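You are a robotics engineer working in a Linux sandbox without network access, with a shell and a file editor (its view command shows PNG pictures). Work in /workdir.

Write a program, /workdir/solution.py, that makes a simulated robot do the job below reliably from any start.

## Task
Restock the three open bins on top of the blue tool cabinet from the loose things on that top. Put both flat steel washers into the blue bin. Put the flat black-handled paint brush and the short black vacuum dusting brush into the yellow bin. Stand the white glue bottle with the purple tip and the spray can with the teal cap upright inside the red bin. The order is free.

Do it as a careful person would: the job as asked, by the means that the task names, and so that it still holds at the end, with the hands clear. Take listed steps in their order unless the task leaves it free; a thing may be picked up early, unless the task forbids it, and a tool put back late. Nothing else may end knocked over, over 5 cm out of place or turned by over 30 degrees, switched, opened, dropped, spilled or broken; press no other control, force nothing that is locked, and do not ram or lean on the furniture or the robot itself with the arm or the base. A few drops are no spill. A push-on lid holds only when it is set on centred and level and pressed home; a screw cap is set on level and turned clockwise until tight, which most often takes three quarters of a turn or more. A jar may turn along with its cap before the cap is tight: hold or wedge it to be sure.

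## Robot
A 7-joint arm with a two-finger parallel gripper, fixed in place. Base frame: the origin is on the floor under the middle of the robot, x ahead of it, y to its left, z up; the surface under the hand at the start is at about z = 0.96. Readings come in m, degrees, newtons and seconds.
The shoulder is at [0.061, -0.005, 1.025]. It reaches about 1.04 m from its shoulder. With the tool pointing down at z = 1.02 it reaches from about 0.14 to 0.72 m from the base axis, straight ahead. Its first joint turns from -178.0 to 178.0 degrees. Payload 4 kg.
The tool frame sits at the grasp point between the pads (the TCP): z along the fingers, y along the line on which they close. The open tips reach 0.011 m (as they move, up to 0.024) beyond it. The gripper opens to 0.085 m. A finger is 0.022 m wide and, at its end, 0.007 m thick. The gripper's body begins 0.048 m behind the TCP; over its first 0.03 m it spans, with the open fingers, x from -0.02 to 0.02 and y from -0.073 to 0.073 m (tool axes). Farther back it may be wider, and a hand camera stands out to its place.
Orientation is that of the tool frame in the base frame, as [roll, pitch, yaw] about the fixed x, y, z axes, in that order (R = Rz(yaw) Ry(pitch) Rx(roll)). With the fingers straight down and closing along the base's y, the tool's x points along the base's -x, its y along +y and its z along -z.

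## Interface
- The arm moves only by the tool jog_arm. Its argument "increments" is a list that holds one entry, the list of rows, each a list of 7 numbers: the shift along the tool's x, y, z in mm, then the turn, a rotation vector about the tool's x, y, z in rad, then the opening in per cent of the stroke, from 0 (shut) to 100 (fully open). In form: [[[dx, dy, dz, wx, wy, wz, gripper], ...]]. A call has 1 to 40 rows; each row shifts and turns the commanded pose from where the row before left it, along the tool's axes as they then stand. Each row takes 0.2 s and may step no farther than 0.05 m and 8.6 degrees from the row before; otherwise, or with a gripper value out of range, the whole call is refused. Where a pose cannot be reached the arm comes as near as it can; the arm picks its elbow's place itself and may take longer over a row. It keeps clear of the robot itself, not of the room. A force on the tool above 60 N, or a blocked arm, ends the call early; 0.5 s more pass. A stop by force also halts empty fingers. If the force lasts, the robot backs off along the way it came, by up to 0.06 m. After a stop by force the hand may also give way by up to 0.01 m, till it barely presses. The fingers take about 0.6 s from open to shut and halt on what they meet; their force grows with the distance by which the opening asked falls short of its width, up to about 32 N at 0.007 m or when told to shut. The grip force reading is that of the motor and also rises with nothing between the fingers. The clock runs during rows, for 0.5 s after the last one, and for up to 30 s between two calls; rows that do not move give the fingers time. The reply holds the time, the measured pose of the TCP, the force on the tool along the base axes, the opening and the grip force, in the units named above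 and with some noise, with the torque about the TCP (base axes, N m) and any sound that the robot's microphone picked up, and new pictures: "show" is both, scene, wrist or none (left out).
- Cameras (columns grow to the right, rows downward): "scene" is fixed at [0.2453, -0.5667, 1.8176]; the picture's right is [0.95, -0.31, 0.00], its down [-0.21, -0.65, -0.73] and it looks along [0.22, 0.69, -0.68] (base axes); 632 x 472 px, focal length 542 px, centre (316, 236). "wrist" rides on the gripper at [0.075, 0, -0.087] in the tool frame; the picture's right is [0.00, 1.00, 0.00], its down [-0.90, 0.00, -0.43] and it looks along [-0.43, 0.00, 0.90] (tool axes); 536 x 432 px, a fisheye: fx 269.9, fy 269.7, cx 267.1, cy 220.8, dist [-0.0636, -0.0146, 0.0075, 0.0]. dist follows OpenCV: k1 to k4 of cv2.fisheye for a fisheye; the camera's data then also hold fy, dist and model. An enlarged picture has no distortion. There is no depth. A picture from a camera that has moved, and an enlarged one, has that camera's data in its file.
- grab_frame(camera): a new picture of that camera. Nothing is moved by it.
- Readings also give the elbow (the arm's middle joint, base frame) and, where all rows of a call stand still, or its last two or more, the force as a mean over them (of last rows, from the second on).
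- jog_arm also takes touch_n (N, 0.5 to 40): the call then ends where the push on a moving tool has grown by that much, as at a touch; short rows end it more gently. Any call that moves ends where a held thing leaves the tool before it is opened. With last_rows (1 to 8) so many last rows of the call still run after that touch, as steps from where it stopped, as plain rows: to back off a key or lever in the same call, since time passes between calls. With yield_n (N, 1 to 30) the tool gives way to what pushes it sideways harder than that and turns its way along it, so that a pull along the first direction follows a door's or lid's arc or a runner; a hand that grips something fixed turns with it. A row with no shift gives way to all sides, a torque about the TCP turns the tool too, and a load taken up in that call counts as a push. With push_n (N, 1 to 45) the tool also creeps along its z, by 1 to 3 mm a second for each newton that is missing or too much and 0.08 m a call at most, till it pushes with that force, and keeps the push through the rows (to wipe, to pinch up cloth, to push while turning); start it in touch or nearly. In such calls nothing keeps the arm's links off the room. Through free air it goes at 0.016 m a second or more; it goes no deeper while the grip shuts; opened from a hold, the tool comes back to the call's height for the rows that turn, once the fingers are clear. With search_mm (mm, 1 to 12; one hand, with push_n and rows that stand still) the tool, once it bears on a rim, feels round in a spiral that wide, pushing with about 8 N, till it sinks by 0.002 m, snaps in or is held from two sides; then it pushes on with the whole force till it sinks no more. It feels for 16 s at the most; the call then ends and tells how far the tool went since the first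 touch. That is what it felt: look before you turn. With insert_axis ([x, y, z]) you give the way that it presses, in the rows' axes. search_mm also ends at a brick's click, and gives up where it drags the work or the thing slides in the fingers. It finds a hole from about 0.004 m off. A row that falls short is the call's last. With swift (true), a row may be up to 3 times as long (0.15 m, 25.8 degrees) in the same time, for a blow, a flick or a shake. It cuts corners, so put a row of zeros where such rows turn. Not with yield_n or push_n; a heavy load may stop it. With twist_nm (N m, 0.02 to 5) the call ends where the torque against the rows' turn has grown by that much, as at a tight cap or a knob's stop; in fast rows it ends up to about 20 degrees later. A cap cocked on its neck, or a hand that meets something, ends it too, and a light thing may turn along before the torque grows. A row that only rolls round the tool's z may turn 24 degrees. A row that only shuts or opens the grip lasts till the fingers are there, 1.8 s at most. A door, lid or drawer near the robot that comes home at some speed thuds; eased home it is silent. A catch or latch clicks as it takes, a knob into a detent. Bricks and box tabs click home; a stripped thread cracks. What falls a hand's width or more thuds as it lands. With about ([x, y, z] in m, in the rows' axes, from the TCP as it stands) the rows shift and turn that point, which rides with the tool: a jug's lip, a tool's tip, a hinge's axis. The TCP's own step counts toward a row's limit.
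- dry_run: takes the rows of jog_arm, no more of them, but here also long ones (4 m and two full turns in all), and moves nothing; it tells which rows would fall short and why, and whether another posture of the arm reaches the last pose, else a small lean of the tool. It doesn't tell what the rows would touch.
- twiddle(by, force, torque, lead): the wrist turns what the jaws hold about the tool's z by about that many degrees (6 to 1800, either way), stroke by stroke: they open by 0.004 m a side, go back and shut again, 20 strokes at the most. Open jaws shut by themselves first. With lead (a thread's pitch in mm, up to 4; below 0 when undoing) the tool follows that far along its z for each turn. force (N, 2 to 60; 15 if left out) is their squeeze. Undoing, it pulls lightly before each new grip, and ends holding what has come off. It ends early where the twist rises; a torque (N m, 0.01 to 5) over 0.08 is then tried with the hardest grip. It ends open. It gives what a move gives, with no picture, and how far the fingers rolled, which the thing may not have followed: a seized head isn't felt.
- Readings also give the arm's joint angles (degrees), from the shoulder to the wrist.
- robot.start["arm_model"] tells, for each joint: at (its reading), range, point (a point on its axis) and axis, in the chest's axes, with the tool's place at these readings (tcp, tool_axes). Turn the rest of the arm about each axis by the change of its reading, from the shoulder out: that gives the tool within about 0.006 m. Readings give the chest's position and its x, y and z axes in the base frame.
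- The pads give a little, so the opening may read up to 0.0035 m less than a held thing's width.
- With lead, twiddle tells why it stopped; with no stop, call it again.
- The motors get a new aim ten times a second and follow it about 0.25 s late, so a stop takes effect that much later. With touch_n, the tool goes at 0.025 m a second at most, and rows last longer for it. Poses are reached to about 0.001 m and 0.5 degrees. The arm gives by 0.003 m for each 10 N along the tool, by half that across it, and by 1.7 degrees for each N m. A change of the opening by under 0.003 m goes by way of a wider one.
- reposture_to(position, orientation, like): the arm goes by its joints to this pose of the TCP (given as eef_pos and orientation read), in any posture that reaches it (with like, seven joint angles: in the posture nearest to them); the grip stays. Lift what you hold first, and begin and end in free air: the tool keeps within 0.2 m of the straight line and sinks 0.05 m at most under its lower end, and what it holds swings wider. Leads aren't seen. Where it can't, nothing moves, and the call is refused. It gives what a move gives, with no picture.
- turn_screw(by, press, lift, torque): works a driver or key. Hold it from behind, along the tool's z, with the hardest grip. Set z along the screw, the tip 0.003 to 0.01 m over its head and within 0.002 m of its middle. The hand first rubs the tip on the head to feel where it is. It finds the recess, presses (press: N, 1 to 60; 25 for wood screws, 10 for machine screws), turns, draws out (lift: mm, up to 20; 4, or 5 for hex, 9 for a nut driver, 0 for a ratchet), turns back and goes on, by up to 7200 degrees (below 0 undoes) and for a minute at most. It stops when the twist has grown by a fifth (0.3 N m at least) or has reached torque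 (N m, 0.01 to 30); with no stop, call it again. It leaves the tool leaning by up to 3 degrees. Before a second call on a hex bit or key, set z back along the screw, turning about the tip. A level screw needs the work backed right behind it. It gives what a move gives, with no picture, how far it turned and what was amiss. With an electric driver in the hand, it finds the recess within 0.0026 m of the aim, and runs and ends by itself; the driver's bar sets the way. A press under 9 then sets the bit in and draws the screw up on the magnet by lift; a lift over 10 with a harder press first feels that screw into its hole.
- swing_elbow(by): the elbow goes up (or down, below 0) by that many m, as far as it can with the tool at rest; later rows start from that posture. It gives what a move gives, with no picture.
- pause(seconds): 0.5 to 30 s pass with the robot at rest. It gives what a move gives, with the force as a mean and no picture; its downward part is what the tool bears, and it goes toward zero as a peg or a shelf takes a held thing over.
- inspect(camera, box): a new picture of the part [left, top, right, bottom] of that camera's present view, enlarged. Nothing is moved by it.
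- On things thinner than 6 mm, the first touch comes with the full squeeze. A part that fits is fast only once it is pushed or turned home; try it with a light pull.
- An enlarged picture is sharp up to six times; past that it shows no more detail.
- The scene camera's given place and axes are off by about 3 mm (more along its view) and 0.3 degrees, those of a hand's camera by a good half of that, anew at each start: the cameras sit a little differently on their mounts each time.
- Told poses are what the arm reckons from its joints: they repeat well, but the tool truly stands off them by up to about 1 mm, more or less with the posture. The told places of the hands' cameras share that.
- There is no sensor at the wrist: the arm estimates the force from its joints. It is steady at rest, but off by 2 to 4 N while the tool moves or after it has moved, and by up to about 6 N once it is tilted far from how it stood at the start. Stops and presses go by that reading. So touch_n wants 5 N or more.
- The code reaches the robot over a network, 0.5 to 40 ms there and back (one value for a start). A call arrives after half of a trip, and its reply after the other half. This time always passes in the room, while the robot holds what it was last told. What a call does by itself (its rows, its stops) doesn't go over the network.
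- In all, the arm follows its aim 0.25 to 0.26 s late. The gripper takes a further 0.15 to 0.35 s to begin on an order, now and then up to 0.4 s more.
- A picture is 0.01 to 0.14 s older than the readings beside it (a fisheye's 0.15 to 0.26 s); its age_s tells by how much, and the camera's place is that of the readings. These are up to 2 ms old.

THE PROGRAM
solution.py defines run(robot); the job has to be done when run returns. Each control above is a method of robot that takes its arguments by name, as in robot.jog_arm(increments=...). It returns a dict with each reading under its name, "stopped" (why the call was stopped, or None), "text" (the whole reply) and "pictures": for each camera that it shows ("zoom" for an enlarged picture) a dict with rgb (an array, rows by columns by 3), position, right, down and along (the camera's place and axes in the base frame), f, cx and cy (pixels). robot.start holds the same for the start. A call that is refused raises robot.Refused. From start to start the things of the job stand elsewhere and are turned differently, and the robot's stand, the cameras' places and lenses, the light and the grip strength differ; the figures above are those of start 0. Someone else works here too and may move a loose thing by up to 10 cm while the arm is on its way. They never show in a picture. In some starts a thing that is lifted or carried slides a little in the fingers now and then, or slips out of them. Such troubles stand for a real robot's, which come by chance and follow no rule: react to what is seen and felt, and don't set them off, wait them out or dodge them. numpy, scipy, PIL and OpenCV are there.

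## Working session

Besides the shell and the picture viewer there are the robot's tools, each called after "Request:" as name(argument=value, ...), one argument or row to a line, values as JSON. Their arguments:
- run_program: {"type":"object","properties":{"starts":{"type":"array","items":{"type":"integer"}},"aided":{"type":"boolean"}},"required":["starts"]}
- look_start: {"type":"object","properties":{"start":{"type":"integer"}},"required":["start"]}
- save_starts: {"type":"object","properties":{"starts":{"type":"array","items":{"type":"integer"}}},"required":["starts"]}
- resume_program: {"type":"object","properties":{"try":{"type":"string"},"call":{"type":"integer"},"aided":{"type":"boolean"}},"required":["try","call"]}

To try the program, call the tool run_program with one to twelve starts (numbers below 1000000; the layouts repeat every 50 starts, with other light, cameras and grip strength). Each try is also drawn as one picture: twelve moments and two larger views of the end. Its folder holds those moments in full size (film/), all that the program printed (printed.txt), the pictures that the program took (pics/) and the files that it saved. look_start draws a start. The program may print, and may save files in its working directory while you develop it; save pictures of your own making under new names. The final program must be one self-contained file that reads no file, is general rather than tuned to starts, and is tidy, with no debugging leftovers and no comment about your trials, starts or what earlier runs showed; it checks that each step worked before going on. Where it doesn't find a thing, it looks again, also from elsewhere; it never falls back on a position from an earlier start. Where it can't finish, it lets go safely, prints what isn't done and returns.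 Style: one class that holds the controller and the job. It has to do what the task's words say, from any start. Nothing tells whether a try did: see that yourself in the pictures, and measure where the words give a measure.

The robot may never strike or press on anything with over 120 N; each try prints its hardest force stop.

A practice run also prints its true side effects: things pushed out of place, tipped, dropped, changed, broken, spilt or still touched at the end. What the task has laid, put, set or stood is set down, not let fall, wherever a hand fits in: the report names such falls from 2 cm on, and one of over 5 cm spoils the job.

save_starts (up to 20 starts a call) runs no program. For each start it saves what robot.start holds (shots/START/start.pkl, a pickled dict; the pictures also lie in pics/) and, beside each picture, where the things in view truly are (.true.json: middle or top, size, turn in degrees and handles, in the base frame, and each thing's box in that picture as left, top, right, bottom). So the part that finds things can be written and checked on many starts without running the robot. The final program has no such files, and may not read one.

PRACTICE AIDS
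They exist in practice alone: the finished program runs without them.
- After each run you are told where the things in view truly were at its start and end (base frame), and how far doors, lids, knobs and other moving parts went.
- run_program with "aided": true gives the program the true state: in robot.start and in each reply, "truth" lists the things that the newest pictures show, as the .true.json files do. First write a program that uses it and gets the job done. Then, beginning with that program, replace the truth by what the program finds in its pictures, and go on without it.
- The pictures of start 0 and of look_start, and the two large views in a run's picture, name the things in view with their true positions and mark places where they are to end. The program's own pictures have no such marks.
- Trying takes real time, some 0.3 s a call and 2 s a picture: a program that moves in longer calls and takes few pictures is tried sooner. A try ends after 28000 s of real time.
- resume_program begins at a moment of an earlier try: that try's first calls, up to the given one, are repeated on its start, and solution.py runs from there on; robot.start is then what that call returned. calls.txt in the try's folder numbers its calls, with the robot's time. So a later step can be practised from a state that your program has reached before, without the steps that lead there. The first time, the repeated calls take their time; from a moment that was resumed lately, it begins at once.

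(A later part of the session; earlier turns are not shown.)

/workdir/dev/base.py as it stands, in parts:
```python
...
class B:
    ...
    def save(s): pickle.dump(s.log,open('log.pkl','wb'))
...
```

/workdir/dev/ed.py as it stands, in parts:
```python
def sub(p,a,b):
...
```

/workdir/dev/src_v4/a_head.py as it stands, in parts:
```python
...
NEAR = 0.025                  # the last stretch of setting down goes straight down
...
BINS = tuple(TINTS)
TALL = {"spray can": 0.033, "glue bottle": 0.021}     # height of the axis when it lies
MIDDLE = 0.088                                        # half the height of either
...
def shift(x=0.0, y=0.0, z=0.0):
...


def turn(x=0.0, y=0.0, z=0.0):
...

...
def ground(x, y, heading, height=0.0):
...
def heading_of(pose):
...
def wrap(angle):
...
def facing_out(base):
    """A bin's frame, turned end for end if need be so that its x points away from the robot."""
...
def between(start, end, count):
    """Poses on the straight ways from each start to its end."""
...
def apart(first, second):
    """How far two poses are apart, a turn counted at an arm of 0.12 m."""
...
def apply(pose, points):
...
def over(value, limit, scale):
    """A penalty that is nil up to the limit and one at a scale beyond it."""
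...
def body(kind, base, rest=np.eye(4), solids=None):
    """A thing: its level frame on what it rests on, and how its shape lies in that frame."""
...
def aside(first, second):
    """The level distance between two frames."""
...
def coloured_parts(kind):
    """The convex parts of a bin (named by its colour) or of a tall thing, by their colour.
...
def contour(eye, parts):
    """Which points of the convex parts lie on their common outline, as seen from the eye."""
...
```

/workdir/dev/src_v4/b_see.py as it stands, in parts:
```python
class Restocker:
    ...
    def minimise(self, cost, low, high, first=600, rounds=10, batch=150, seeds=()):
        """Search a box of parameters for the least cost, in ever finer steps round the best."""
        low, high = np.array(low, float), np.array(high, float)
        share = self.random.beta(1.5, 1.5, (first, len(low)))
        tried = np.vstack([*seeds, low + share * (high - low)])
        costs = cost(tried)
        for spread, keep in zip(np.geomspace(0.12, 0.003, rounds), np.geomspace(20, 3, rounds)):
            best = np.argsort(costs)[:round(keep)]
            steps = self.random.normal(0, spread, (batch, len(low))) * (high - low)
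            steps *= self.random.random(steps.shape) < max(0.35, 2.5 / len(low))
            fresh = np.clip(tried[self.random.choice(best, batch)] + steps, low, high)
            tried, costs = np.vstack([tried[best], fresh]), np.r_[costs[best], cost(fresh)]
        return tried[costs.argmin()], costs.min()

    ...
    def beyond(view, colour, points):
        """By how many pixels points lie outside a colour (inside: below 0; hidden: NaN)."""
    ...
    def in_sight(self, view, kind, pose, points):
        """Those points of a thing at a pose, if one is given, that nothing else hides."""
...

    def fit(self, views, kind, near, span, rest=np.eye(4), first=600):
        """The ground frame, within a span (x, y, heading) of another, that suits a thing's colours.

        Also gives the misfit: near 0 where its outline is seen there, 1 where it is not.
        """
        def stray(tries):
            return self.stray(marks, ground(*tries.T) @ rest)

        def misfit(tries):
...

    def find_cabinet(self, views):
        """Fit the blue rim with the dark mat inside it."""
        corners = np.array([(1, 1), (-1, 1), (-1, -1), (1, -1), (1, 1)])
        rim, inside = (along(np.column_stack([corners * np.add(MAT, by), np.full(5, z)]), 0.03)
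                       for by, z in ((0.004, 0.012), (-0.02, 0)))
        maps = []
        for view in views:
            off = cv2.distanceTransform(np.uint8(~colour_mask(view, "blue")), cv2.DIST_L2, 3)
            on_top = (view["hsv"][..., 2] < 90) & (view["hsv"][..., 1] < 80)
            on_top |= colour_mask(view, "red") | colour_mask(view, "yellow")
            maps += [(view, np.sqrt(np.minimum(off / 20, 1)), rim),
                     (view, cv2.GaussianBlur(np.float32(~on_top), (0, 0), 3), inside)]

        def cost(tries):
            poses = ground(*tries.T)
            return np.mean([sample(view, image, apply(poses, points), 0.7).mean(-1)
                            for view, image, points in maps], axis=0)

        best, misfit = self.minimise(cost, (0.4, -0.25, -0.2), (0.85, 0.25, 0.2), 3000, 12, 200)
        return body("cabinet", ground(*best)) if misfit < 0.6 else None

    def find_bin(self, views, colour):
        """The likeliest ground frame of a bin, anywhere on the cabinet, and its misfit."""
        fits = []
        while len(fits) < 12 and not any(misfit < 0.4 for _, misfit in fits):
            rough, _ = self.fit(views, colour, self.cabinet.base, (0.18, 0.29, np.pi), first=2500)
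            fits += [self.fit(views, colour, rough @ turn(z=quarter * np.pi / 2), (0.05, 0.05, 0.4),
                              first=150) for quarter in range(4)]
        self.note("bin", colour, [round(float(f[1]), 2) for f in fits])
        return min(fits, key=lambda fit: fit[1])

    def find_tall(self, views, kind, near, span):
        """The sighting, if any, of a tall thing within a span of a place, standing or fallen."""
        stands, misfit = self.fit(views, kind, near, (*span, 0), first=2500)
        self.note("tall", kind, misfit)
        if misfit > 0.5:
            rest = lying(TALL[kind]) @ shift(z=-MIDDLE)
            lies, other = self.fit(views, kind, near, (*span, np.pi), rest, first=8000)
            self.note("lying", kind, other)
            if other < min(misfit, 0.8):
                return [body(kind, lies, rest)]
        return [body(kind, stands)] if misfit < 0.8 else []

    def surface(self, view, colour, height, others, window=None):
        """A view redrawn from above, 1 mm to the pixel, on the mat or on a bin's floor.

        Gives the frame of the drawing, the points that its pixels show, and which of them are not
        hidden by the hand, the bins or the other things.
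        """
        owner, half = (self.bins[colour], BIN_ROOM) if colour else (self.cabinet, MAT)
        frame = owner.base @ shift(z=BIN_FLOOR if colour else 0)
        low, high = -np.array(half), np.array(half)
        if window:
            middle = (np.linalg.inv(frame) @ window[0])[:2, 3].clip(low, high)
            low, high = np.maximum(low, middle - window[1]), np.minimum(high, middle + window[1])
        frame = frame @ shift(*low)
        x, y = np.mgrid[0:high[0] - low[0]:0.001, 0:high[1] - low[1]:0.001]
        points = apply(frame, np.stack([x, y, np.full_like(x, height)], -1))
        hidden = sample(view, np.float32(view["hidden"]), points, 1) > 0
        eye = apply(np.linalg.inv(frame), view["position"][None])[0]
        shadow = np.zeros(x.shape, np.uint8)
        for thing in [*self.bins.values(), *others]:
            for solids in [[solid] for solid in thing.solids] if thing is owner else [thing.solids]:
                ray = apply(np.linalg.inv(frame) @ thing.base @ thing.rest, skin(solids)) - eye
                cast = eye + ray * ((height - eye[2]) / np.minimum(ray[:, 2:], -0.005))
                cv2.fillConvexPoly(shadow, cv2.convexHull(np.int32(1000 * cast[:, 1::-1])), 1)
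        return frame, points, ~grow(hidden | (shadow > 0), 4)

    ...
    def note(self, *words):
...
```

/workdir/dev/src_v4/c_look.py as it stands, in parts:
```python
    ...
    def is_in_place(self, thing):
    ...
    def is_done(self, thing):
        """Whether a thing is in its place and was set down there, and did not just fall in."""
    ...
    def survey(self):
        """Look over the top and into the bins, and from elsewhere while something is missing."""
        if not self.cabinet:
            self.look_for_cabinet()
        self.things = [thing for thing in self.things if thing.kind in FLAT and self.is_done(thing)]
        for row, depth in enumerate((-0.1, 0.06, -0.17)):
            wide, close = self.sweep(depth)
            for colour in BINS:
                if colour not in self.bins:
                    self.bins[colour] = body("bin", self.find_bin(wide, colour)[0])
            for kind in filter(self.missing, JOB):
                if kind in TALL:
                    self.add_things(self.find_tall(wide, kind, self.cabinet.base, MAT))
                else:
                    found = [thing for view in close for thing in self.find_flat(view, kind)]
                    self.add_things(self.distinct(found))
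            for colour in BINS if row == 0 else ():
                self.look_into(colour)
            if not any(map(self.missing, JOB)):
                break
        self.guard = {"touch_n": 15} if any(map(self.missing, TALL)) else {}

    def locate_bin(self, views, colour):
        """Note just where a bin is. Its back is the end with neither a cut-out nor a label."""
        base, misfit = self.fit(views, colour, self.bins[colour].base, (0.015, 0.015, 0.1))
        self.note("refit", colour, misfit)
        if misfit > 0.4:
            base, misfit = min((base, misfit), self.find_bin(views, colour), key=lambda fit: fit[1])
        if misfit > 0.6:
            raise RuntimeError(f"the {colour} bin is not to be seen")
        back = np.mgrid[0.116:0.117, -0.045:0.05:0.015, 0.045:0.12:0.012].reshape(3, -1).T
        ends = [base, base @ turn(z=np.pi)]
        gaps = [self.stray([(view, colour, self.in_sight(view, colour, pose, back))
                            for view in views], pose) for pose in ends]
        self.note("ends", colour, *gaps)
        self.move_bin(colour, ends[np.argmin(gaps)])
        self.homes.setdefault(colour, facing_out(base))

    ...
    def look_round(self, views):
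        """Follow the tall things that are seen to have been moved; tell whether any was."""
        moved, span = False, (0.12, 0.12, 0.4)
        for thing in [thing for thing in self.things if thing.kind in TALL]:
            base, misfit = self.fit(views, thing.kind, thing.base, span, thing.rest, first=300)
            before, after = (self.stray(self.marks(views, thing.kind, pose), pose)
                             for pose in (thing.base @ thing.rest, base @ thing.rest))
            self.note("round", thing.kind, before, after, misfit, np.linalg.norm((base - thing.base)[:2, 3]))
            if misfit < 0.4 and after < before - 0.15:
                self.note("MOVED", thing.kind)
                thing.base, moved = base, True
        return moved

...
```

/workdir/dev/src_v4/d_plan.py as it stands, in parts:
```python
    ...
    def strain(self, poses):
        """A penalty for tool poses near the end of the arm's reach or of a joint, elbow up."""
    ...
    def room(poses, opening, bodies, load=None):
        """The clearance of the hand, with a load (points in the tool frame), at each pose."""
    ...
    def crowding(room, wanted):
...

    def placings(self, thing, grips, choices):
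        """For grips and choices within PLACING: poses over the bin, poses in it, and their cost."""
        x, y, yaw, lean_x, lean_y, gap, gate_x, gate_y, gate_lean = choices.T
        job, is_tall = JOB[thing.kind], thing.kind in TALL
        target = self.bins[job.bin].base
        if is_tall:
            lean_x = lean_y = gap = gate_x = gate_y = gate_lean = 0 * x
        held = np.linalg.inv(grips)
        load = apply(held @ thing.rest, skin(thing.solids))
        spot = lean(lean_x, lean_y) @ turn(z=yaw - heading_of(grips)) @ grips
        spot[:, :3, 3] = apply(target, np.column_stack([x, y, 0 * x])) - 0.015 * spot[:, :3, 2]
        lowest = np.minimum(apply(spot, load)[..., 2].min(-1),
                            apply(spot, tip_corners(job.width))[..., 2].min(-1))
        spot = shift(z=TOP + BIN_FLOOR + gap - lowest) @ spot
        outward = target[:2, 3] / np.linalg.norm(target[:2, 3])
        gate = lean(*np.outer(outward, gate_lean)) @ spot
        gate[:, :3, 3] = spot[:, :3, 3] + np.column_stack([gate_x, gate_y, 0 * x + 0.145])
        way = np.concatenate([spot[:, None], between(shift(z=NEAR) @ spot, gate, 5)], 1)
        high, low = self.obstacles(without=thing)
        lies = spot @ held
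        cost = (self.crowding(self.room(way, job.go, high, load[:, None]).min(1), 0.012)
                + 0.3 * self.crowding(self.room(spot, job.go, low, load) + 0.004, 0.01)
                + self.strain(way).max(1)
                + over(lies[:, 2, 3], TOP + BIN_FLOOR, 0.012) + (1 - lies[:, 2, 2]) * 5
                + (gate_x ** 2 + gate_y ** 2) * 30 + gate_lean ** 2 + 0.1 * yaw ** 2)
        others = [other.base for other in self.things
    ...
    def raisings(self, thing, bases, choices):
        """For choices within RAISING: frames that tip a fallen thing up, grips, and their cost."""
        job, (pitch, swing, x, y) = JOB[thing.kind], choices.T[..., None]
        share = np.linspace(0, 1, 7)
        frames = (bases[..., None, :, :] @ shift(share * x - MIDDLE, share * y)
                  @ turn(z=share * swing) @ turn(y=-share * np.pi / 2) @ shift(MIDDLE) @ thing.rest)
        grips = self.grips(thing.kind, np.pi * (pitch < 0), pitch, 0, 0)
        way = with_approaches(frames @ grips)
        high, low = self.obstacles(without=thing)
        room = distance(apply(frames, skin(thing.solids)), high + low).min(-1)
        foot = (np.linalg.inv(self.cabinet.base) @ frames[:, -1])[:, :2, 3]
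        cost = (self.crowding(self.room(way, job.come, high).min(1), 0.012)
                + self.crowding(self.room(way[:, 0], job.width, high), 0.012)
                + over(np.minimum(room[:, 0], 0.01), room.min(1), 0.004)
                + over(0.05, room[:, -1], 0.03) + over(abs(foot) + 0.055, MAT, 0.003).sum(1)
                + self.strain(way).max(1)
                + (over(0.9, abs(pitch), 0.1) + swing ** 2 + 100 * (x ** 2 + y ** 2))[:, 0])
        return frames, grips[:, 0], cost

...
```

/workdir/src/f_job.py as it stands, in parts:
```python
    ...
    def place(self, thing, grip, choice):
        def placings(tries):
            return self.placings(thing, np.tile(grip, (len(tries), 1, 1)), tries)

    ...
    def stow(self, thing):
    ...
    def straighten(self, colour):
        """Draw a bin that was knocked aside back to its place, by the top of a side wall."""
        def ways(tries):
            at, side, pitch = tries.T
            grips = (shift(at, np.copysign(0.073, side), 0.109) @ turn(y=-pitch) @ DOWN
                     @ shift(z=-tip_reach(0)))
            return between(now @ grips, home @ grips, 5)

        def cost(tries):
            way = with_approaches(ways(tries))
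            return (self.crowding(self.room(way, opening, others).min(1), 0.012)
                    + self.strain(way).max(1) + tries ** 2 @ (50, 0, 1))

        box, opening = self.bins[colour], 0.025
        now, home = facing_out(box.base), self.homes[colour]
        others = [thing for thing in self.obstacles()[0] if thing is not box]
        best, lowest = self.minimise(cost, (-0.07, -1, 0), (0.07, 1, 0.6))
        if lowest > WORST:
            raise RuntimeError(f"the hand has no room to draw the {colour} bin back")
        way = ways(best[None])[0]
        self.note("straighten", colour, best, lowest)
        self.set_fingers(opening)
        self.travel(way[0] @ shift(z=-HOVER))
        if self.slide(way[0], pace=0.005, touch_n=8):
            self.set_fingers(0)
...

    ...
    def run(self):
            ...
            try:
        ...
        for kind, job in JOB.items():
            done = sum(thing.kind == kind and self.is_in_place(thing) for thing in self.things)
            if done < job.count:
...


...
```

View /workdir/runs/057_start2031/film.png

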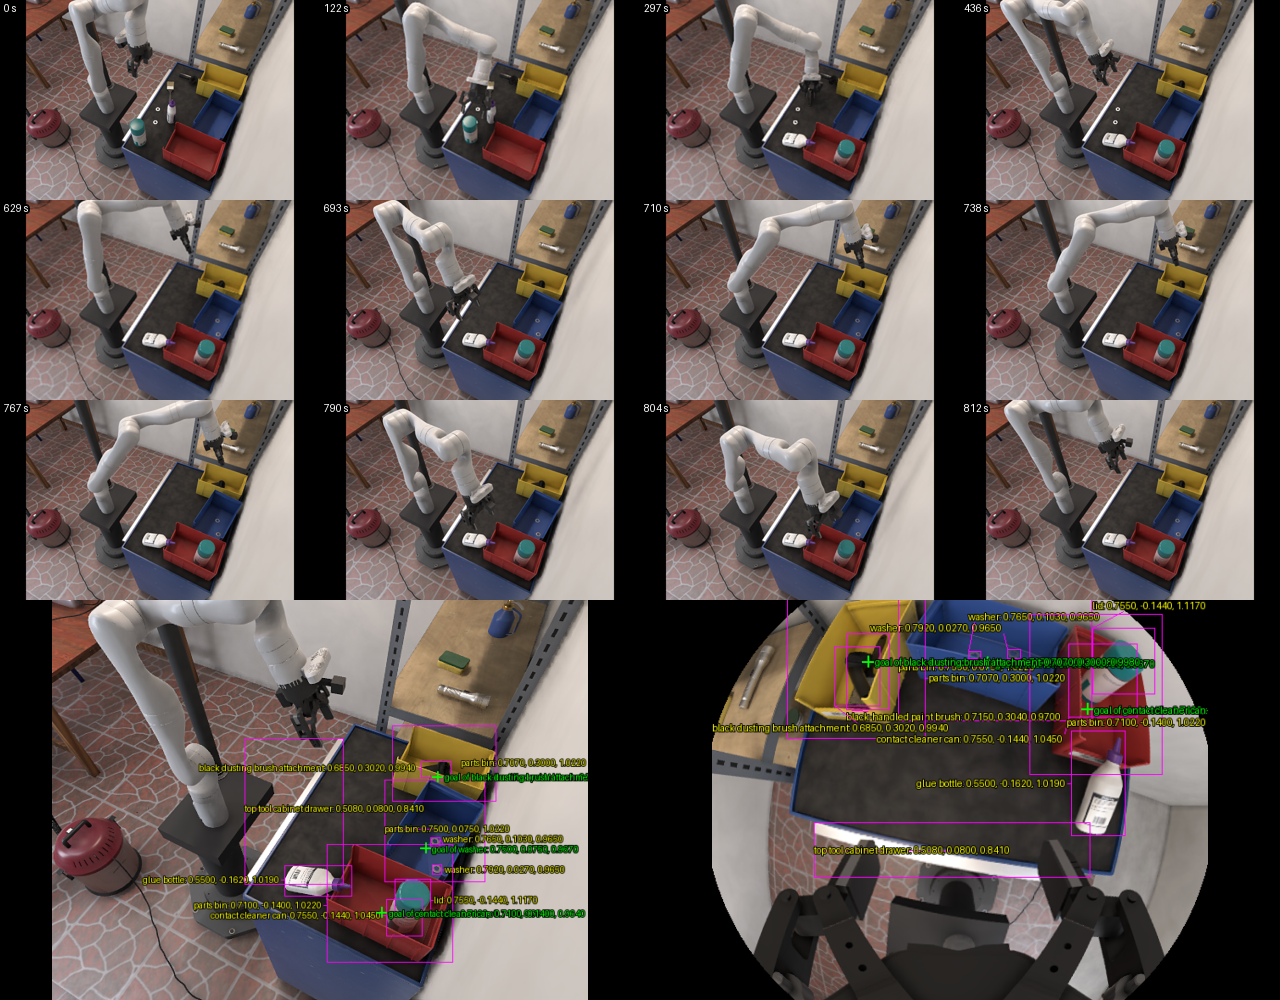

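View /workdir/runs/057_start2027/film.png

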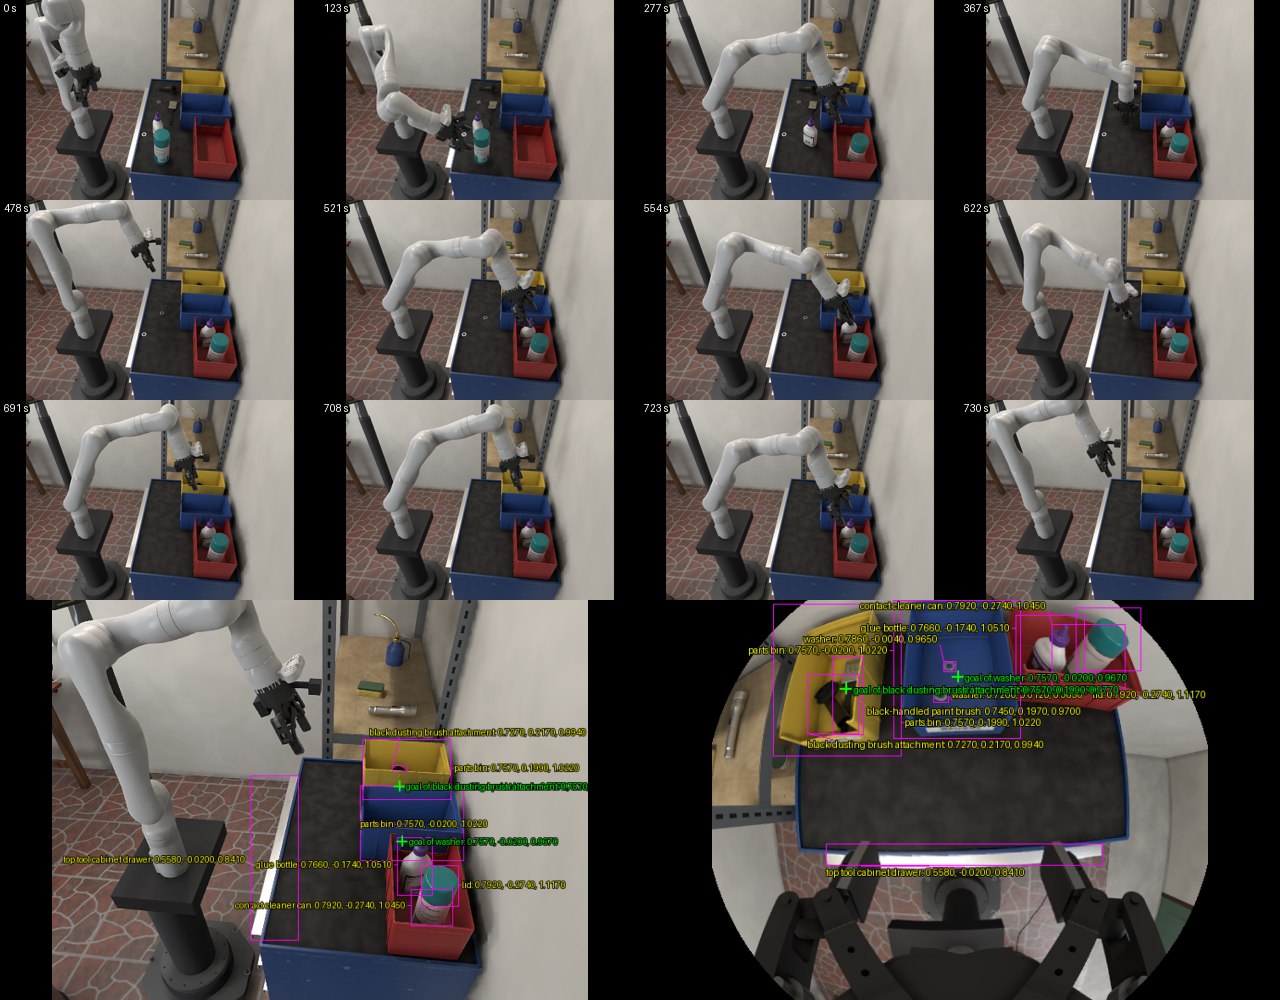

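```bash
cd /workdir; sed -n 84,175p runs/057_start2024/calls.txt | awk '{printf "%s:%s:%s  ", $1,$2,substr($4,1,1)}'; echo; echo; sed -n 105,150p runs/057_start2031/calls.txt | awk '{printf "%s:%s:%s  ", $1,$2,substr($4,1,1)}'; echo; grep -n "facing_out\|\.fit(\|is_fallen\|lying(" src/*.py | cut -c1-170; cat dev/build.sh; ls dev
```

```text
84:134.7:j  85:137.0:j  86:137.0:g  87:137.1:g  88:140.9:j  89:142.6:j  90:147.1:j  91:148.2:j  92:149.6:j  93:151.1:j  94:154.6:j  95:156.0:j  96:157.5:j  97:157.5:g  98:157.6:g  99:157.6:i  100:160.5:j  101:160.5:g  102:160.5:g  103:160.8:i  104:166.4:j  105:168.4:j  106:168.4:g  107:168.4:g  108:172.2:j  109:172.2:g  110:172.2:g  111:174.4:j  112:176.4:j  113:178.1:j  114:178.1:g  115:178.1:g  116:178.3:i  117:183.2:j  118:185.2:j  119:188.3:j  120:190.6:j  121:191.7:j  122:193.8:j  123:204.6:j  124:205.7:j  125:205.8:g  126:205.8:g  127:209.1:j  128:213.2:j  129:215.4:j  130:224.0:j  131:224.9:j  132:224.9:g  133:225.0:g  134:226.3:j  135:230.6:j  136:232.7:j  137:241.4:j  138:242.3:j  139:242.3:g  140:242.3:g  141:243.7:j  142:248.2:j  143:250.3:j  144:258.4:j  145:259.3:j  146:259.3:g  147:259.4:g  148:260.7:j  149:265.3:j  150:267.6:j  151:278.7:j  152:283.1:j  153:284.6:j  154:286.3:j  155:288.4:j  156:290.1:j  157:290.2:g  158:290.2:i  159:291.8:j  160:291.8:g  161:291.8:i  162:293.4:j  163:293.4:g  164:293.4:i  165:295.0:j  166:295.0:g  167:295.0:i  168:296.6:j  169:296.6:g  170:296.6:i  171:296.7:g  172:308.4:j  173:308.5:g  174:308.5:g  175:308.5:i  

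105:162.6:j  106:164.1:j  107:167.0:r  108:167.0:g  109:167.0:g  110:167.1:i  111:169.5:j  112:169.5:g  113:169.6:g  114:175.1:j  115:176.4:j  116:176.5:g  117:176.5:g  118:180.1:j  119:180.2:g  120:180.2:g  121:181.6:j  122:183.3:j  123:195.3:j  124:198.1:j  125:200.0:j  126:200.0:g  127:200.1:i  128:201.6:j  129:201.7:g  130:201.7:i  131:203.3:j  132:203.3:g  133:203.3:i  134:205.1:j  135:205.2:g  136:205.2:i  137:207.0:j  138:207.0:g  139:207.0:i  140:207.1:g  141:221.4:j  142:221.5:g  143:221.5:g  144:221.6:i  145:224.2:j  146:224.2:g  147:224.3:g  148:224.3:i  149:227.0:j  150:227.0:g  
src/a_head.py:136:def facing_out(base):
src/a_head.py:230:def is_fallen(thing):
src/a_head.py:370:def lying(height, roll=0.0):
src/a_head.py:397:    return [(lying(0.018, roll), [(tube, dark), (arc + (0.039, 0.0155 * np.sin(roll)), 0.6 * dark)])
src/b_see.py:159:            rough, _ = self.fit(views, colour, self.cabinet.base, (0.18, 0.29, np.pi), first=2500)
src/b_see.py:160:            fits += [self.fit(views, colour, rough @ turn(z=quarter * np.pi / 2), (0.05, 0.05, 0.4),
src/b_see.py:167:        stands, misfit = self.fit(views, kind, near, (*span, 0), first=2500)
src/b_see.py:170:            rest = lying(TALL[kind]) @ shift(z=-MIDDLE)
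src/b_see.py:171:            lies, other = self.fit(views, kind, near, (*span, np.pi), rest, first=8000)
src/c_look.py:34:        return self.bin_of(thing) == JOB[thing.kind].bin and not is_fallen(thing)
src/c_look.py:50:                if apart(facing_out(self.bins[colour].base), home) > 0.035]
src/c_look.py:63:        move = facing_out(base) @ np.linalg.inv(facing_out(box.base))
src/c_look.py:114:        base, misfit = self.fit(views, colour, self.bins[colour].base, (0.015, 0.015, 0.1))
src/c_look.py:126:        self.homes.setdefault(colour, facing_out(base))
src/c_look.py:145:            base, misfit = self.fit(views, thing.kind, thing.base, span, thing.rest, first=300)
src/d_plan.py:118:        axis = heading_of(facing_out(self.bins[job.bin].base))
src/d_plan.py:153:            if is_fallen(thing):
src/d_plan.py:172:        if is_fallen(thing):
src/f_job.py:17:            if is_fallen(thing):
src/f_job.py:188:        now, home = facing_out(box.base), self.homes[colour]
#!/bin/bash
# usage: build.sh [tail names...]
cd /workdir
cat src/[a-y]_*.py > solution.py
for t in "$@"; do cat dev/tail_$t.py >> solution.py; done
python3 -c "import ast;ast.parse(open('/workdir/solution.py').read())"
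avg.py
base.py
binviews.pkl
build.sh
carries.pkl
carry.npy
cast.py
core.py
draw.py
ed.py
el.py
ends054.png
ev.py
exp.py
extreme.py
feat.py
final.sh
final_v1.py
final_v2.py
final_v3.py
final_v4.py
lastzoom.py
lay.pkl
lean.py
lib.py
ls.py
ls2.py
m.py
m_scene_0.png
m_scene_18.png
m_scene_27.png
m_scene_36.png
m_scene_45.png
m_scene_9.png
m_wrist_0.png
m_wrist_18.png
m_wrist_27.png
m_wrist_36.png
m_wrist_45.png
m_wrist_9.png
mkbin.py
mklay.py
mksag.py
mont.py
nudge.py
o2.py
o3.py
ortho.py
ov.py
probe.py
probe2.py
replay.py
sag.pkl
sb.py
showc.py
src_v3
src_v4
t1.py
t2.py
tail_can.py
tail_carry.py
tail_drag.py
tail_fall.py
tail_gap.py
tail_inbin.py
tail_lean.py
tail_log.py
tail_shove.py
tail_truth.py
tail_wash.py
tbin.py
tbr.py
tbr2.py
tbr3.py
tcarry.py
tcarry2.py
tcarry3.py
tf.py
tgap.py
tinbin.py
tplan.py
tr.py
traise.py
tround.py
tround2.py
tsag.py
twb.py
v.png
wa.py
wb.py
wg.py
wims.pkl
wstat.py
zs.py
```

```bash
cd /workdir; cat > dev/probe2.py <<'E'
def run(robot):
    s = robot.start
    print(s["stopped"], "|", [s[k] for k in ("eef_pos", "orientation", "force", "joint angles", "gripper_width")], s["text"][-330:])
    for cam in ("wrist", "scene"):
        robot.grab_frame(camera=cam)
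E
cp dev/probe2.py solution.py
```

```text
(no output)
```

Request:
resume_program(
  try="057_start2024",
  call=128,
)

```text
start 2024: the program ran to its end; ended at 213 s after 2 calls; force stops 0; side effects: paint brush is still touched; picture: runs/058_start2024/film.png
truly, at the start (base frame, m): washer middle [0.423, 0.159, 0.961], turned 139.0 degrees; parts bin middle [0.707, -0.02, 1.022], turned -90.0 degrees; washer middle [0.417, 0.087, 0.961], turned -11.0 degrees; black-handled paint brush middle [0.581, 0.1, 0.966], turned -90.0 degrees; parts bin middle [0.707, 0.2, 1.022], turned -90.0 degrees; black dusting brush attachment middle [0.508, 0.202, 0.979], turned -87.0 degrees; glue bottle middle [0.474, 0.022, 1.047], turned -104.0 degrees; parts bin top [0.677, -0.197, 0.964], turned -90.0 degrees; contact cleaner can middle [0.469, -0.307, 1.041], turned 112.0 degrees
truly, at the end (base frame, m): washer middle [0.423, 0.159, 0.961], turned 139.0 degrees; parts bin middle [0.707, -0.02, 1.022], turned -90.0 degrees; washer middle [0.417, 0.087, 0.961], turned -11.0 degrees; black-handled paint brush middle [0.678, 0.212, 1.033], turned -70.0 degrees; parts bin middle [0.707, 0.2, 1.022], turned -90.0 degrees; black dusting brush attachment middle [0.508, 0.202, 0.979], turned -87.0 degrees; glue bottle middle [0.625, -0.181, 1.051], turned -115.0 degrees; parts bin top [0.677, -0.197, 0.964], turned -90.0 degrees; contact cleaner can middle [0.726, -0.199, 1.045], turned 137.0 degrees; toothbrush middle [0.705, 0.158, 0.972], turned 0.0 degrees; torch middle [0.68, 0.514, 1.053], turned -5.0 degrees; top tool cabinet drawer middle [0.508, -0.02, 0.841], slid to 0.0 (shut 0.0, open 0.375); parts bin middle [0.677, -0.197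, 1.022], turned -90.0 degrees; lid middle [0.726, -0.199, 1.117], turned 137.0 degrees; second tool cabinet drawer middle [0.508, -0.02, 0.694], slid to 0.0 (shut 0.0, open 0.375)
truly, parts that move: top tool cabinet drawer slides from 0 (shut) to 375 (open) mm: 0 at the start, 0 to 0 on the way, 0 at the end; second tool cabinet drawer slides from 0 (shut) to 375 (open) mm: 0 at the start, 0 to 0 on the way, 0 at the end
stopped in row 18: the force on the tool changed by as much as was asked; the commanded pose now lies on the row's line, as far along as the tool got | [[0.6402, 0.1992, 1.0533], [-179.8, -1.0, 19.6], [-0.1, 0.0, -0.6], [21.4, 44.6, 8.4, 38.4, -6.2, 96.3, 3.4], 0.018] 338, 0.103, 1.3239]
joints allow a turn about the tool's z of: [190.0, -180.0]
chest position: [0.0, 0.0001, 1.0246]
chest axes: [[1.0, 0.0, 0.0], [0.0, 1.0, 0.0], [0.0, 0.0, 1.0]]
stopped in row 18: the force on the tool changed by as much as was asked; the commanded pose now lies on the row's line, as far along as the tool got
```

```bash
cd /workdir; cp dev/final_v4.py solution.py; ls runs/058*/pics; cat dev/tail_lean.py | head -60
```

```text
153_wrist.json
153_wrist.png
154_scene.json
154_scene.png


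class Dev(Logged):
    def run(s):
        s.survey(); out={}
        for i in range(9):
            p=[0.25,0.45,0.65][i%3]
            JOB['washer']=JOB['washer']._replace(pitch=(p,p))
            ws=[t for t in s.things if t.kind=='washer' and not s.bin_of(t)]
            if not ws: s.survey(); ws=[t for t in s.things if t.kind=='washer']
            hi=s.obstacles()[0]
            th=max(ws,key=lambda t:distance(t.base[None,:3,3]+(0,0,0.05),hi)[0]); st='a'; f=w=0
            try:
                grip,ch=s.approach(th); st='p'; s.pick(th,grip); f=s.reading['finger_force']; w=s.reading['gripper_width']
                if i<3: s.close_up((s.pose@s.held.base)[:3,3],0.03)
                (gate,),_,_=s.placings(th,grip[None],ch[None])
                gate=shift(-0.13)@gate
                st='c'; s.travel(gate); s.travel(shift(z=LIFT)@s.held.origin)
                st='ok'; s.put_back(); s.things.append(th)
            except RuntimeError as e:
                st+='!'+str(e)[4:20]
                if s.held: s.put_back()
                s.survey()
            out.setdefault(p,[]).append(f'{st}/{f:.0f}/{1000*w:.1f}')
        for k,v in out.items(): print(k,*v)
```

```bash
cd /workdir; python3 - <<'E'
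from PIL import Image
a=Image.open('runs/058_start2024/pics/153_wrist.png'); b=Image.open('runs/058_start2024/pics/154_scene.png')
W=Image.new('RGB',(a.width+b.width,max(a.height,b.height))); W.paste(a,(0,0)); W.paste(b,(a.width,0)); W.save('dev/v.png')
E
```

```text
(no output)
```

View /workdir/dev/v.png

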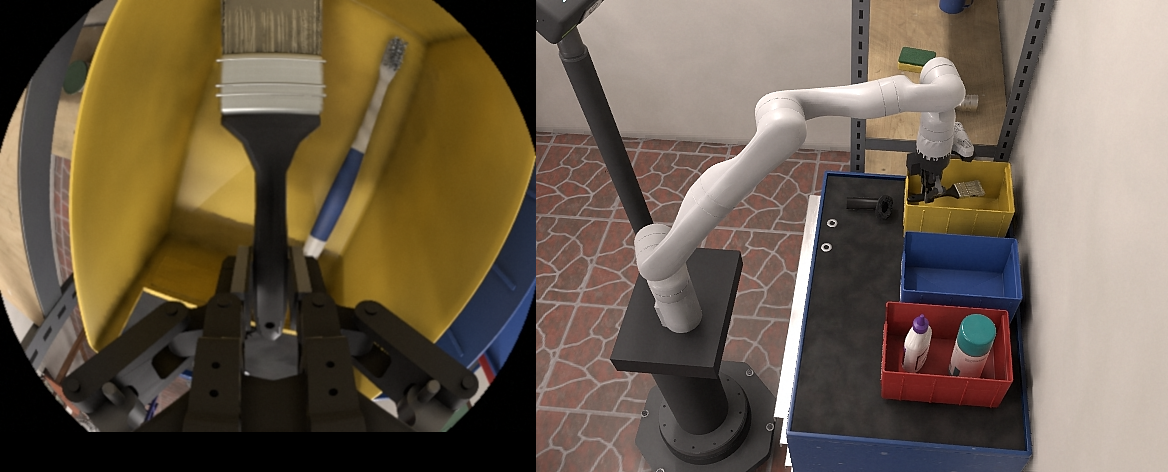

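```bash
cd /workdir; python3 - <<'E'
import sys; sys.path.insert(0,'dev')
from ed import *
A,B,C,D,F='src/a_head.py','src/b_see.py','src/c_look.py','src/d_plan.py','src/f_job.py'
# bins end for end
sub(A,'''def facing_out(base):
    """A bin's frame, turned end for end if need be so that its x points away from the robot."""
    return ground(*base[:2, 3], wrap(2 * heading_of(base)) / 2)
''','''def aligned(base, other):
    """A bin's frame, turned end for end if that makes it point more as another frame does."""
    return base if base[:3, 0] @ other[:3, 0] > 0 else base @ turn(z=np.pi)
''')
sub(C,'apart(facing_out(self.bins[colour].base), home)','apart(aligned(self.bins[colour].base, home), home)')
sub(C,'facing_out(base) @ np.linalg.inv(facing_out(box.base))','aligned(base, box.base) @ np.linalg.inv(box.base)')
sub(D,'facing_out(self.bins[job.bin].base)','aligned(self.bins[job.bin].base, self.cabinet.base)')
sub(F,'''        box, opening = self.bins[colour], 0.025
        now, home = facing_out(box.base), self.homes[colour]
''','''        box, home, opening = self.bins[colour], self.homes[colour], 0.025
''')
sub(F,'between(now @ grips, home @ grips, 5)','between(aligned(box.base, home) @ grips, home @ grips, 5)')
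# tilt
sub(A,'''def is_fallen(thing):
    return thing.kind in TALL and thing.rest[2, 2] < 0.5
''','''def tilted(kind, tilt):
    """The rest of a thing that is tipped over the edge of its foot, toward its frame's x."""
    return shift(-MIDDLE * np.sin(tilt), 0, TALL.get(kind, 0) * np.sin(tilt)) @ turn(y=tilt)


def tilt_of(thing):
    return np.arctan2(thing.rest[0, 2], thing.rest[2, 2])


def is_fallen(thing):
    """Whether a tall thing lies, or leans on something."""
    return thing.kind in TALL and tilt_of(thing) > 0
''')
sub(B,'max(0.35, 2.5 / len(low))','max(0.35, 2.5 / (high > low).sum())')
s=open(B).read()
i=s.index('    def fit(self'); j=s.index('    def find_cabinet')
s=s[:i]+'''    def fit(self, views, kind, near, span, tilt=0.0, tilt_span=0.0, first=600):
        """The sighting that suits a thing's colours, within a span (x, y, heading) of a frame.

        Its misfit is near 0 where the thing's outline is seen there, and 1 where it is not.
        """
        def posed(tries):
            return ground(*tries.T[:3]) @ tilted(kind, tries.T[3])

        def stray(tries):
            return self.stray(marks, posed(tries))

        def misfit(tries):
            poses, total, weight = posed(tries), 1, 1
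            for view, points in zip(views, edges):
                slack = 0.003 if view["on_hand"] else 0.012
                slack = 1 + slack * view["f"] / np.linalg.norm(placed[0][0] - view["position"])
                gap = np.abs(self.beyond(view, colour, apply(poses, points))) / slack
                trust = 1.0 if view["on_hand"] else 0.5
                total += trust * np.nan_to_num(1 - np.exp(-gap ** 2), nan=0.1).sum(-1)
                weight += trust * np.where(np.isnan(gap), 0.1, 1).sum(-1)
            return total / weight + (0 if kind in BINS else stray(tries))

        colour, parts = next(iter(coloured_parts(kind).items()))
        cloud = np.vstack(parts)
        middle, span = np.r_[near[:2, 3], heading_of(near), tilt], np.r_[span, tilt_span]
        fine = np.minimum(span, (0.015, 0.015, 0.1, 0.1))
        if span[0] > fine[0]:
            marks = self.marks(views, kind)
            middle, _ = self.minimise(stray, middle - span, middle + span, first, 8, 100, [middle])
        for reach in (fine, fine / 3):
            pose = posed(middle)
            marks, placed = self.marks(views, kind, pose), [apply(pose, part) for part in parts]
            edges = [self.in_sight(view, kind, pose, cloud[contour(view["position"], placed)])
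                     for view in views]
            low, high = middle - reach, middle + reach
            middle, cost = self.minimise(misfit, low, high, 80, 5, 30, [middle])
        found = body("bin" if kind in BINS else kind, ground(*middle[:3]), tilted(kind, middle[3]))
        found.misfit = cost
        return found

'''+s[j:]
i=s.index('    def find_bin(self'); j=s.index('    def surface(self')
s=s[:i]+'''    def find_bin(self, views, colour):
        """The likeliest sighting of a bin, anywhere on the cabinet."""
        fits = []
        while len(fits) < 12 and not any(fit.misfit < 0.4 for fit in fits):
            rough = self.fit(views, colour, self.cabinet.base, (0.18, 0.29, np.pi), first=2500).base
            fits += [self.fit(views, colour, rough @ turn(z=quarter * np.pi / 2), (0.05, 0.05, 0.4),
                              first=150) for quarter in range(4)]
        self.note("bin", colour, [round(float(f.misfit), 2) for f in fits])
        return min(fits, key=lambda fit: fit.misfit)

    def find_tall(self, views, kind, near, span):
        """The sighting, if any, of a tall thing near a place: standing, else lying or leaning."""
        best = self.fit(views, kind, near, (*span, 0), first=2500)
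        self.note("tall", kind, best.misfit)
        for tilt, tilt_span, margin in ((np.pi / 2, 0, 0), (0.85, 0.65, 0.1)):
            if best.misfit > 0.5:
                other = self.fit(views, kind, near, (*span, np.pi), tilt, tilt_span, first=8000)
                self.note("tilted", kind, tilt_of(other), other.misfit)
                best = other if other.misfit < best.misfit - margin else best
        return [best] if best.misfit < 0.8 else []

'''+s[j:]
open(B,'w').write(s)
sub(C,'body("bin", self.find_bin(wide, colour)[0])','self.find_bin(wide, colour)')
sub(C,'''        base, misfit = self.fit(views, colour, self.bins[colour].base, (0.015, 0.015, 0.1))
        self.note("refit", colour, misfit)
        if misfit > 0.4:
            base, misfit = min((base, misfit), self.find_bin(views, colour), key=lambda fit: fit[1])
        if misfit > 0.6:
''','''        seen = self.fit(views, colour, self.bins[colour].base, (0.015, 0.015, 0.1))
        self.note("refit", colour, seen.misfit)
        if seen.misfit > 0.4:
            seen = min(seen, self.find_bin(views, colour), key=lambda fit: fit.misfit)
        if seen.misfit > 0.6:
''')
sub(C,'ends = [base, base @ turn(z=np.pi)]','ends = [seen.base, seen.base @ turn(z=np.pi)]')
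sub(C,'self.homes.setdefault(colour, facing_out(base))','self.homes.setdefault(colour, aligned(seen.base, self.cabinet.base))')
sub(C,'''            base, misfit = self.fit(views, thing.kind, thing.base, span, thing.rest, first=300)
''','''            seen = self.fit(views, thing.kind, thing.base, span, tilt_of(thing), first=300)
''')
sub(C,'for pose in (thing.base @ thing.rest, base @ thing.rest))','for pose in (thing.base @ thing.rest, seen.base @ seen.rest))')
sub(C,'before, after, misfit, np.linalg.norm((base - thing.base)[:2, 3]))','before, after, seen.misfit, aside(seen.base, thing.base))')
sub(C,'if misfit < 0.4 and after','if seen.misfit < 0.4 and after')
sub(C,'thing.base, moved = base, True','thing.base, moved = seen.base, True')
sub(D,'''        share = np.linspace(0, 1, 7)
        frames = (bases[..., None, :, :] @ shift(share * x - MIDDLE, share * y)
                  @ turn(z=share * swing) @ turn(y=-share * np.pi / 2) @ shift(MIDDLE) @ thing.rest)
''','''        share, tilt = np.linspace(0, 1, 7), tilt_of(thing)
        edge = (thing.rest @ shift(TALL[thing.kind]))[0, 3]
        frames = (bases[..., None, :, :] @ shift(edge + share * x, share * y)
                  @ turn(z=share * swing) @ turn(y=-share * tilt) @ shift(-edge) @ thing.rest)
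''')
sub(D,'''        cost = (self.crowding(self.room(way, job.come, high).min(1), 0.012)
                + self.crowding(self.room(way[:, 0]''','''        slant = over(max(job.pitch[0], tilt - 0.67), abs(pitch), 0.1)
        cost = (self.crowding(self.room(way, job.come, high).min(1), 0.012)
                + self.crowding(self.room(way[:, 0]''')
sub(D,'''                + self.strain(way).max(1)
                + (over(0.9, abs(pitch), 0.1) + swing ** 2 + 100 * (x ** 2 + y ** 2))[:, 0])''','''                + self.strain(way).max(1) + (slant + swing ** 2 + 100 * (x ** 2 + y ** 2))[:, 0])''')
sub(F,'''            if is_fallen(thing):
                if (self.stand_up''','''            if is_fallen(thing):
                may_drag &= np.isclose(tilt_of(thing), np.pi / 2)
                if (self.stand_up''')
# denser check of the way into the bin
sub(D,'def placings(self, thing, grips, choices):','def placings(self, thing, grips, choices, checks=5):')
sub(D,'between(shift(z=NEAR) @ spot, gate, 5)','between(shift(z=NEAR) @ spot, gate, checks)')
sub(F,'(len(tries), 1, 1)), tries)','(len(tries), 1, 1)), tries, checks=13)')
sub(F,'sum(thing.kind == kind and self.is_in_place(thing) for','sum(thing.kind == kind and self.is_done(thing) for')
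E
dev/build.sh; cp solution.py dev/cur.py; cp dev/final_v4.py solution.py; cat dev/tail_log.py | head -50; ls runs/057_start2031/pics | grep png | sed -n 60,100p | tr '\n' ' '; head -c 600 runs/057_start2031/pics/$(ls runs/057_start2031/pics | grep wrist.json | sed -n 30p)
```

```text
import pickle as _pickle, time as _time, traceback as _tb
NAMES={'black dusting brush attachment':'dusting brush','black-handled paint brush':'paint brush','contact cleaner can':'spray can','glue bottle':'glue bottle','parts bin':'bin','washer':'washer','toothbrush':'toothbrush'}
def truth_bodies(things):
    out=[]
    for t in things:
        k=NAMES.get(t['name'])
        if not k: continue
        c=t.get('centre',t.get('top')); yaw=np.radians(t['yaw'])
        if k=='dusting brush': b=body(k,ground(c[0],c[1],yaw+np.radians(87))@shift(0,0.0145),lying(0.018,-1.9))
        elif k=='toothbrush': b=body(k,ground(c[0],c[1],yaw,0.004),solids=[(0,0,0.0085,0.095,0.0075,0.0085,0)])
        else: b=body(k,ground(c[0],c[1],yaw+np.pi/2))
        if not any(o.kind==k and np.linalg.norm(o.base[:2,3]-b.base[:2,3])<0.005 for o in out): out.append(b)
    return out
class Spy:
    def __init__(s,robot):
        s._r=robot; s.start=robot.start; s.Refused=robot.Refused; s.f=open('notes.txt','w'); s.log=[]; s.truth=[]; s.n=0
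    def __getattr__(s,name):
        def call(**kw):
            r=getattr(s._r,name)(**kw); s.n+=1
            s.log.append((name,kw,r))
            if r.get('truth'): s.truth=r['truth']
            if 'eef_pos' in r:
                o={k:v for k,v in kw.items() if k!='increments'}
                print(f"#{s.n}",name,len(kw['increments'][0]) if 'increments' in kw else '',o or '','t',r['clock'],r['eef_pos'],r['orientation'],'F',r['force'],'w',r['gripper_width'],r['finger_force'],'q',[round(v) for v in r['joint angles']],r['stopped'] or '',[l for l in r['text'].split('\n') if 'heard' in l or 'short' in l] or '',file=s.f,flush=True)
            else: print(f"#{s.n}",name,kw,file=s.f,flush=True)
            return r
        return call
class Logged(Restocker):
    def note(s,*w):
        print('   ',f'[{_time.process_time():.0f}]',*[round(float(x),3) if isinstance(x,(float,np.floating)) else x.round(3).tolist() if isinstance(x,np.ndarray) else x for x in w],file=s.robot.f,flush=True)
def run(robot):
    spy=Spy(robot)
    try: Dev(spy).run()
    except Exception: _tb.print_exc(); _tb.print_exc(file=spy.f)
    finally:
        spy.f.flush(); _pickle.dump((dict(robot.start),[(n,k,dict(r)) for n,k,r in spy.log]),open('log.pkl','wb'))
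Dev=Logged
107_wrist.png 108_wrist.png 109_scene.png 122_wrist.png 123_scene.png 124_zoom.png 126_wrist.png 127_scene.png 130_wrist.png 131_scene.png 133_wrist.png 134_scene.png 141_wrist.png 142_zoom.png 144_wrist.png 145_zoom.png 147_wrist.png 148_zoom.png 150_wrist.png 151_zoom.png 154_wrist.png 155_zoom.png 156_scene.png 159_wrist.png 160_scene.png 161_zoom.png 163_wrist.png 164_scene.png 165_zoom.png 167_wrist.png 168_scene.png 169_zoom.png 171_wrist.png 172_zoom.png 174_wrist.png 175_zoom.png 177_wrist.png 178_zoom.png 180_wrist.png 181_zoom.png 183_wrist.png {"position": [0.6853, -0.1385, 1.3319], "right": [-0.2192, -0.9757, -0.0021], "down": [-0.9757, 0.2192, 0.0065], "along": [-0.0059, 0.0034, -1.0], "f": 269.9, "cx": 267.1, "cy": 220.8, "fy": 269.7, "dist": [-0.0636, -0.0146, 0.0075, 0.0], "model": "fisheye", "age_s": 0.188}
```

```bash
cd /workdir; python3 - <<'E'
import pickle,numpy as np
s=pickle.load(open('shots/0/start.pkl','rb'))
m={k:np.array(s['arm_model'][k]).tolist() for k in ('point','tcp')}
open('dev/tail_resume.py','w').write(f'''

_run=run
def run(robot):
    st=dict(robot.start); st.setdefault('arm_model',{m})
    st['pictures']={{c:robot.grab_frame(camera=c)['pictures'][c] for c in ('scene','wrist')}}
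    class R:
        start=st; Refused=robot.Refused
        def __getattr__(s,n): return getattr(robot,n)
    _run(R())
class Dev(Logged):
    def work(s,f):
        s.survey()
        for t in [t for t in s.things if t.kind in TALL]:
            print(t.kind,(t.base@t.rest@shift(z=MIDDLE))[:3,3].round(3),'tilt',np.degrees(tilt_of(t)).round(),'head',np.degrees(heading_of(t.base)).round(),round(t.misfit,2))
            if not s.is_in_place(t) and f[t.kind]<3: f[t.kind]+=1; s.stow(t)
''')
E
dev/build.sh log resume
```

```text
(no output)
```

Request:
resume_program(
  try="057_start2031",
  call=125,
)

```text
start 2031: the program ran to its end; ended at 328 s after 127 calls; force stops 0; side effects: glue tipped; glue was dropped, not set down; picture: runs/059_start2031/film.png
truly, at the start (base frame, m): washer middle [0.47, -0.054, 0.961], turned -4.0 degrees; parts bin middle [0.75, 0.075, 1.022], turned -8.0 degrees; washer middle [0.444, 0.026, 0.961], turned -170.0 degrees; black-handled paint brush middle [0.461, 0.152, 0.966], turned 24.0 degrees; parts bin middle [0.707, 0.3, 1.022], turned -90.0 degrees; black dusting brush attachment middle [0.508, 0.302, 0.979], turned -87.0 degrees; glue bottle middle [0.534, 0.005, 1.047], turned 117.0 degrees; parts bin top [0.707, -0.14, 0.964], turned -90.0 degrees; contact cleaner can middle [0.451, -0.183, 1.041], turned -55.0 degrees; lid middle [0.451, -0.183, 1.113], turned -55.0 degrees
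truly, at the end (base frame, m): washer middle [0.47, -0.054, 0.961], turned -4.0 degrees; parts bin middle [0.75, 0.075, 1.022], turned -8.0 degrees; washer middle [0.444, 0.026, 0.961], turned -170.0 degrees; black-handled paint brush middle [0.461, 0.152, 0.966], turned 24.0 degrees; parts bin middle [0.707, 0.3, 1.022], turned -90.0 degrees; black dusting brush attachment middle [0.508, 0.302, 0.979], turned -87.0 degrees; glue bottle middle [0.55, -0.162, 1.019], turned 92.0 degrees; parts bin top [0.71, -0.14, 0.964], turned -90.0 degrees; contact cleaner can middle [0.755, -0.144, 1.045], turned 26.0 degrees; lid middle [0.755, -0.144, 1.117], turned 26.0 degrees; toothbrush middle [0.705, 0.258, 0.972], turned 0.0 degrees; top tool cabinet drawer middle [0.508, 0.08, 0.841], slid to 0.0 (shut 0.0, open 0.375); parts bin middle [0.71, -0.14, 1.022], turned -90.0 degrees
truly, parts that move: top tool cabinet drawer slides from 0 (shut) to 375 (open) mm: 0 at the start, 0 to 0 on the way, 0 at the end; second tool cabinet drawer slides from 0 (shut) to 375 (open) mm: 0 at the start, 0 to 0 on the way, 0 at the end
spray can [ 0.756 -0.143  1.048] tilt 0.0 head 1.0 0.28
glue bottle [ 0.548 -0.156  1.021] tilt 61.0 head -2.0 0.13
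Looking again: the hand has no room to stand the glue bottle up.
spray can [ 0.757 -0.145  1.048] tilt 0.0 head 1.0 0.28
glue bottle [ 0.548 -0.161  1.02 ] tilt 62.0 head 3.0 0.1
Looking again: the hand has no room to stand the glue bottle up.
spray can [ 0.755 -0.144  1.048] tilt 0.0 head 0.0 0.3
glue bottle [ 0.548 -0.153  1.02 ] tilt 62.0 head -5.0 0.17
Looking again: the hand has no room to stand the glue bottle up.
spray can [ 0.757 -0.145  1.048] tilt 0.0 head 0.0 0.3
glue bottle [ 0.548 -0.159  1.021] tilt 61.0 head 2.0 0.11
Not done: 1 spray can for the red bin.
Not done: 1 glue bottle for the red bin.
Not done: 1 paint brush for the yellow bin.
Not done: 1 dusting brush for the yellow bin.
Not done: 2 washer for the blue bin.
```

```bash
cd /workdir; cp dev/final_v4.py solution.py; grep -E "tall|tilted|raise|TROUBLE|plan |placing" runs/059*/notes.txt | cut -c1-150 | head -30
```

```text
    [4] tall spray can 0.278
    [4] tall glue bottle 1.284
    [5] tilted glue bottle 1.571 1.218
    [5] tilted glue bottle 1.07 0.129
    [14] tall glue bottle 0.792
    [14] tilted glue bottle 1.571 0.88
    [14] tilted glue bottle 1.12 0.071
    [15] raise glue bottle [1.107, 0.122, 0.027, 0.011] 161.781
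    [17] raise glue bottle [1.107, 0.444, 0.019, 0.027] 162.021
    [17] TROUBLE the hand has no room to stand the glue bottle up
    [18] tall spray can 0.283
    [18] tall glue bottle 1.28
    [18] tilted glue bottle 1.571 1.427
    [19] tilted glue bottle 1.079 0.102
    [26] tall glue bottle 0.752
    [26] tilted glue bottle 1.571 0.836
    [27] tilted glue bottle 1.129 0.054
    [28] raise glue bottle [1.1, 0.129, 0.027, 0.007] 157.963
    [29] raise glue bottle [1.1, 0.144, 0.026, 0.008] 157.972
    [29] TROUBLE the hand has no room to stand the glue bottle up
    [30] tall spray can 0.297
    [30] tall glue bottle 1.278
    [31] tilted glue bottle 1.571 1.238
    [31] tilted glue bottle 1.085 0.169
    [39] tall glue bottle 0.77
    [40] tilted glue bottle 1.571 0.875
    [40] tilted glue bottle 1.11 0.052
    [41] raise glue bottle [1.117, 0.114, 0.023, 0.001] 147.19
    [42] raise glue bottle [1.117, 0.348, 0.052, 0.033] 147.632
    [42] TROUBLE the hand has no room to stand the glue bottle up
```

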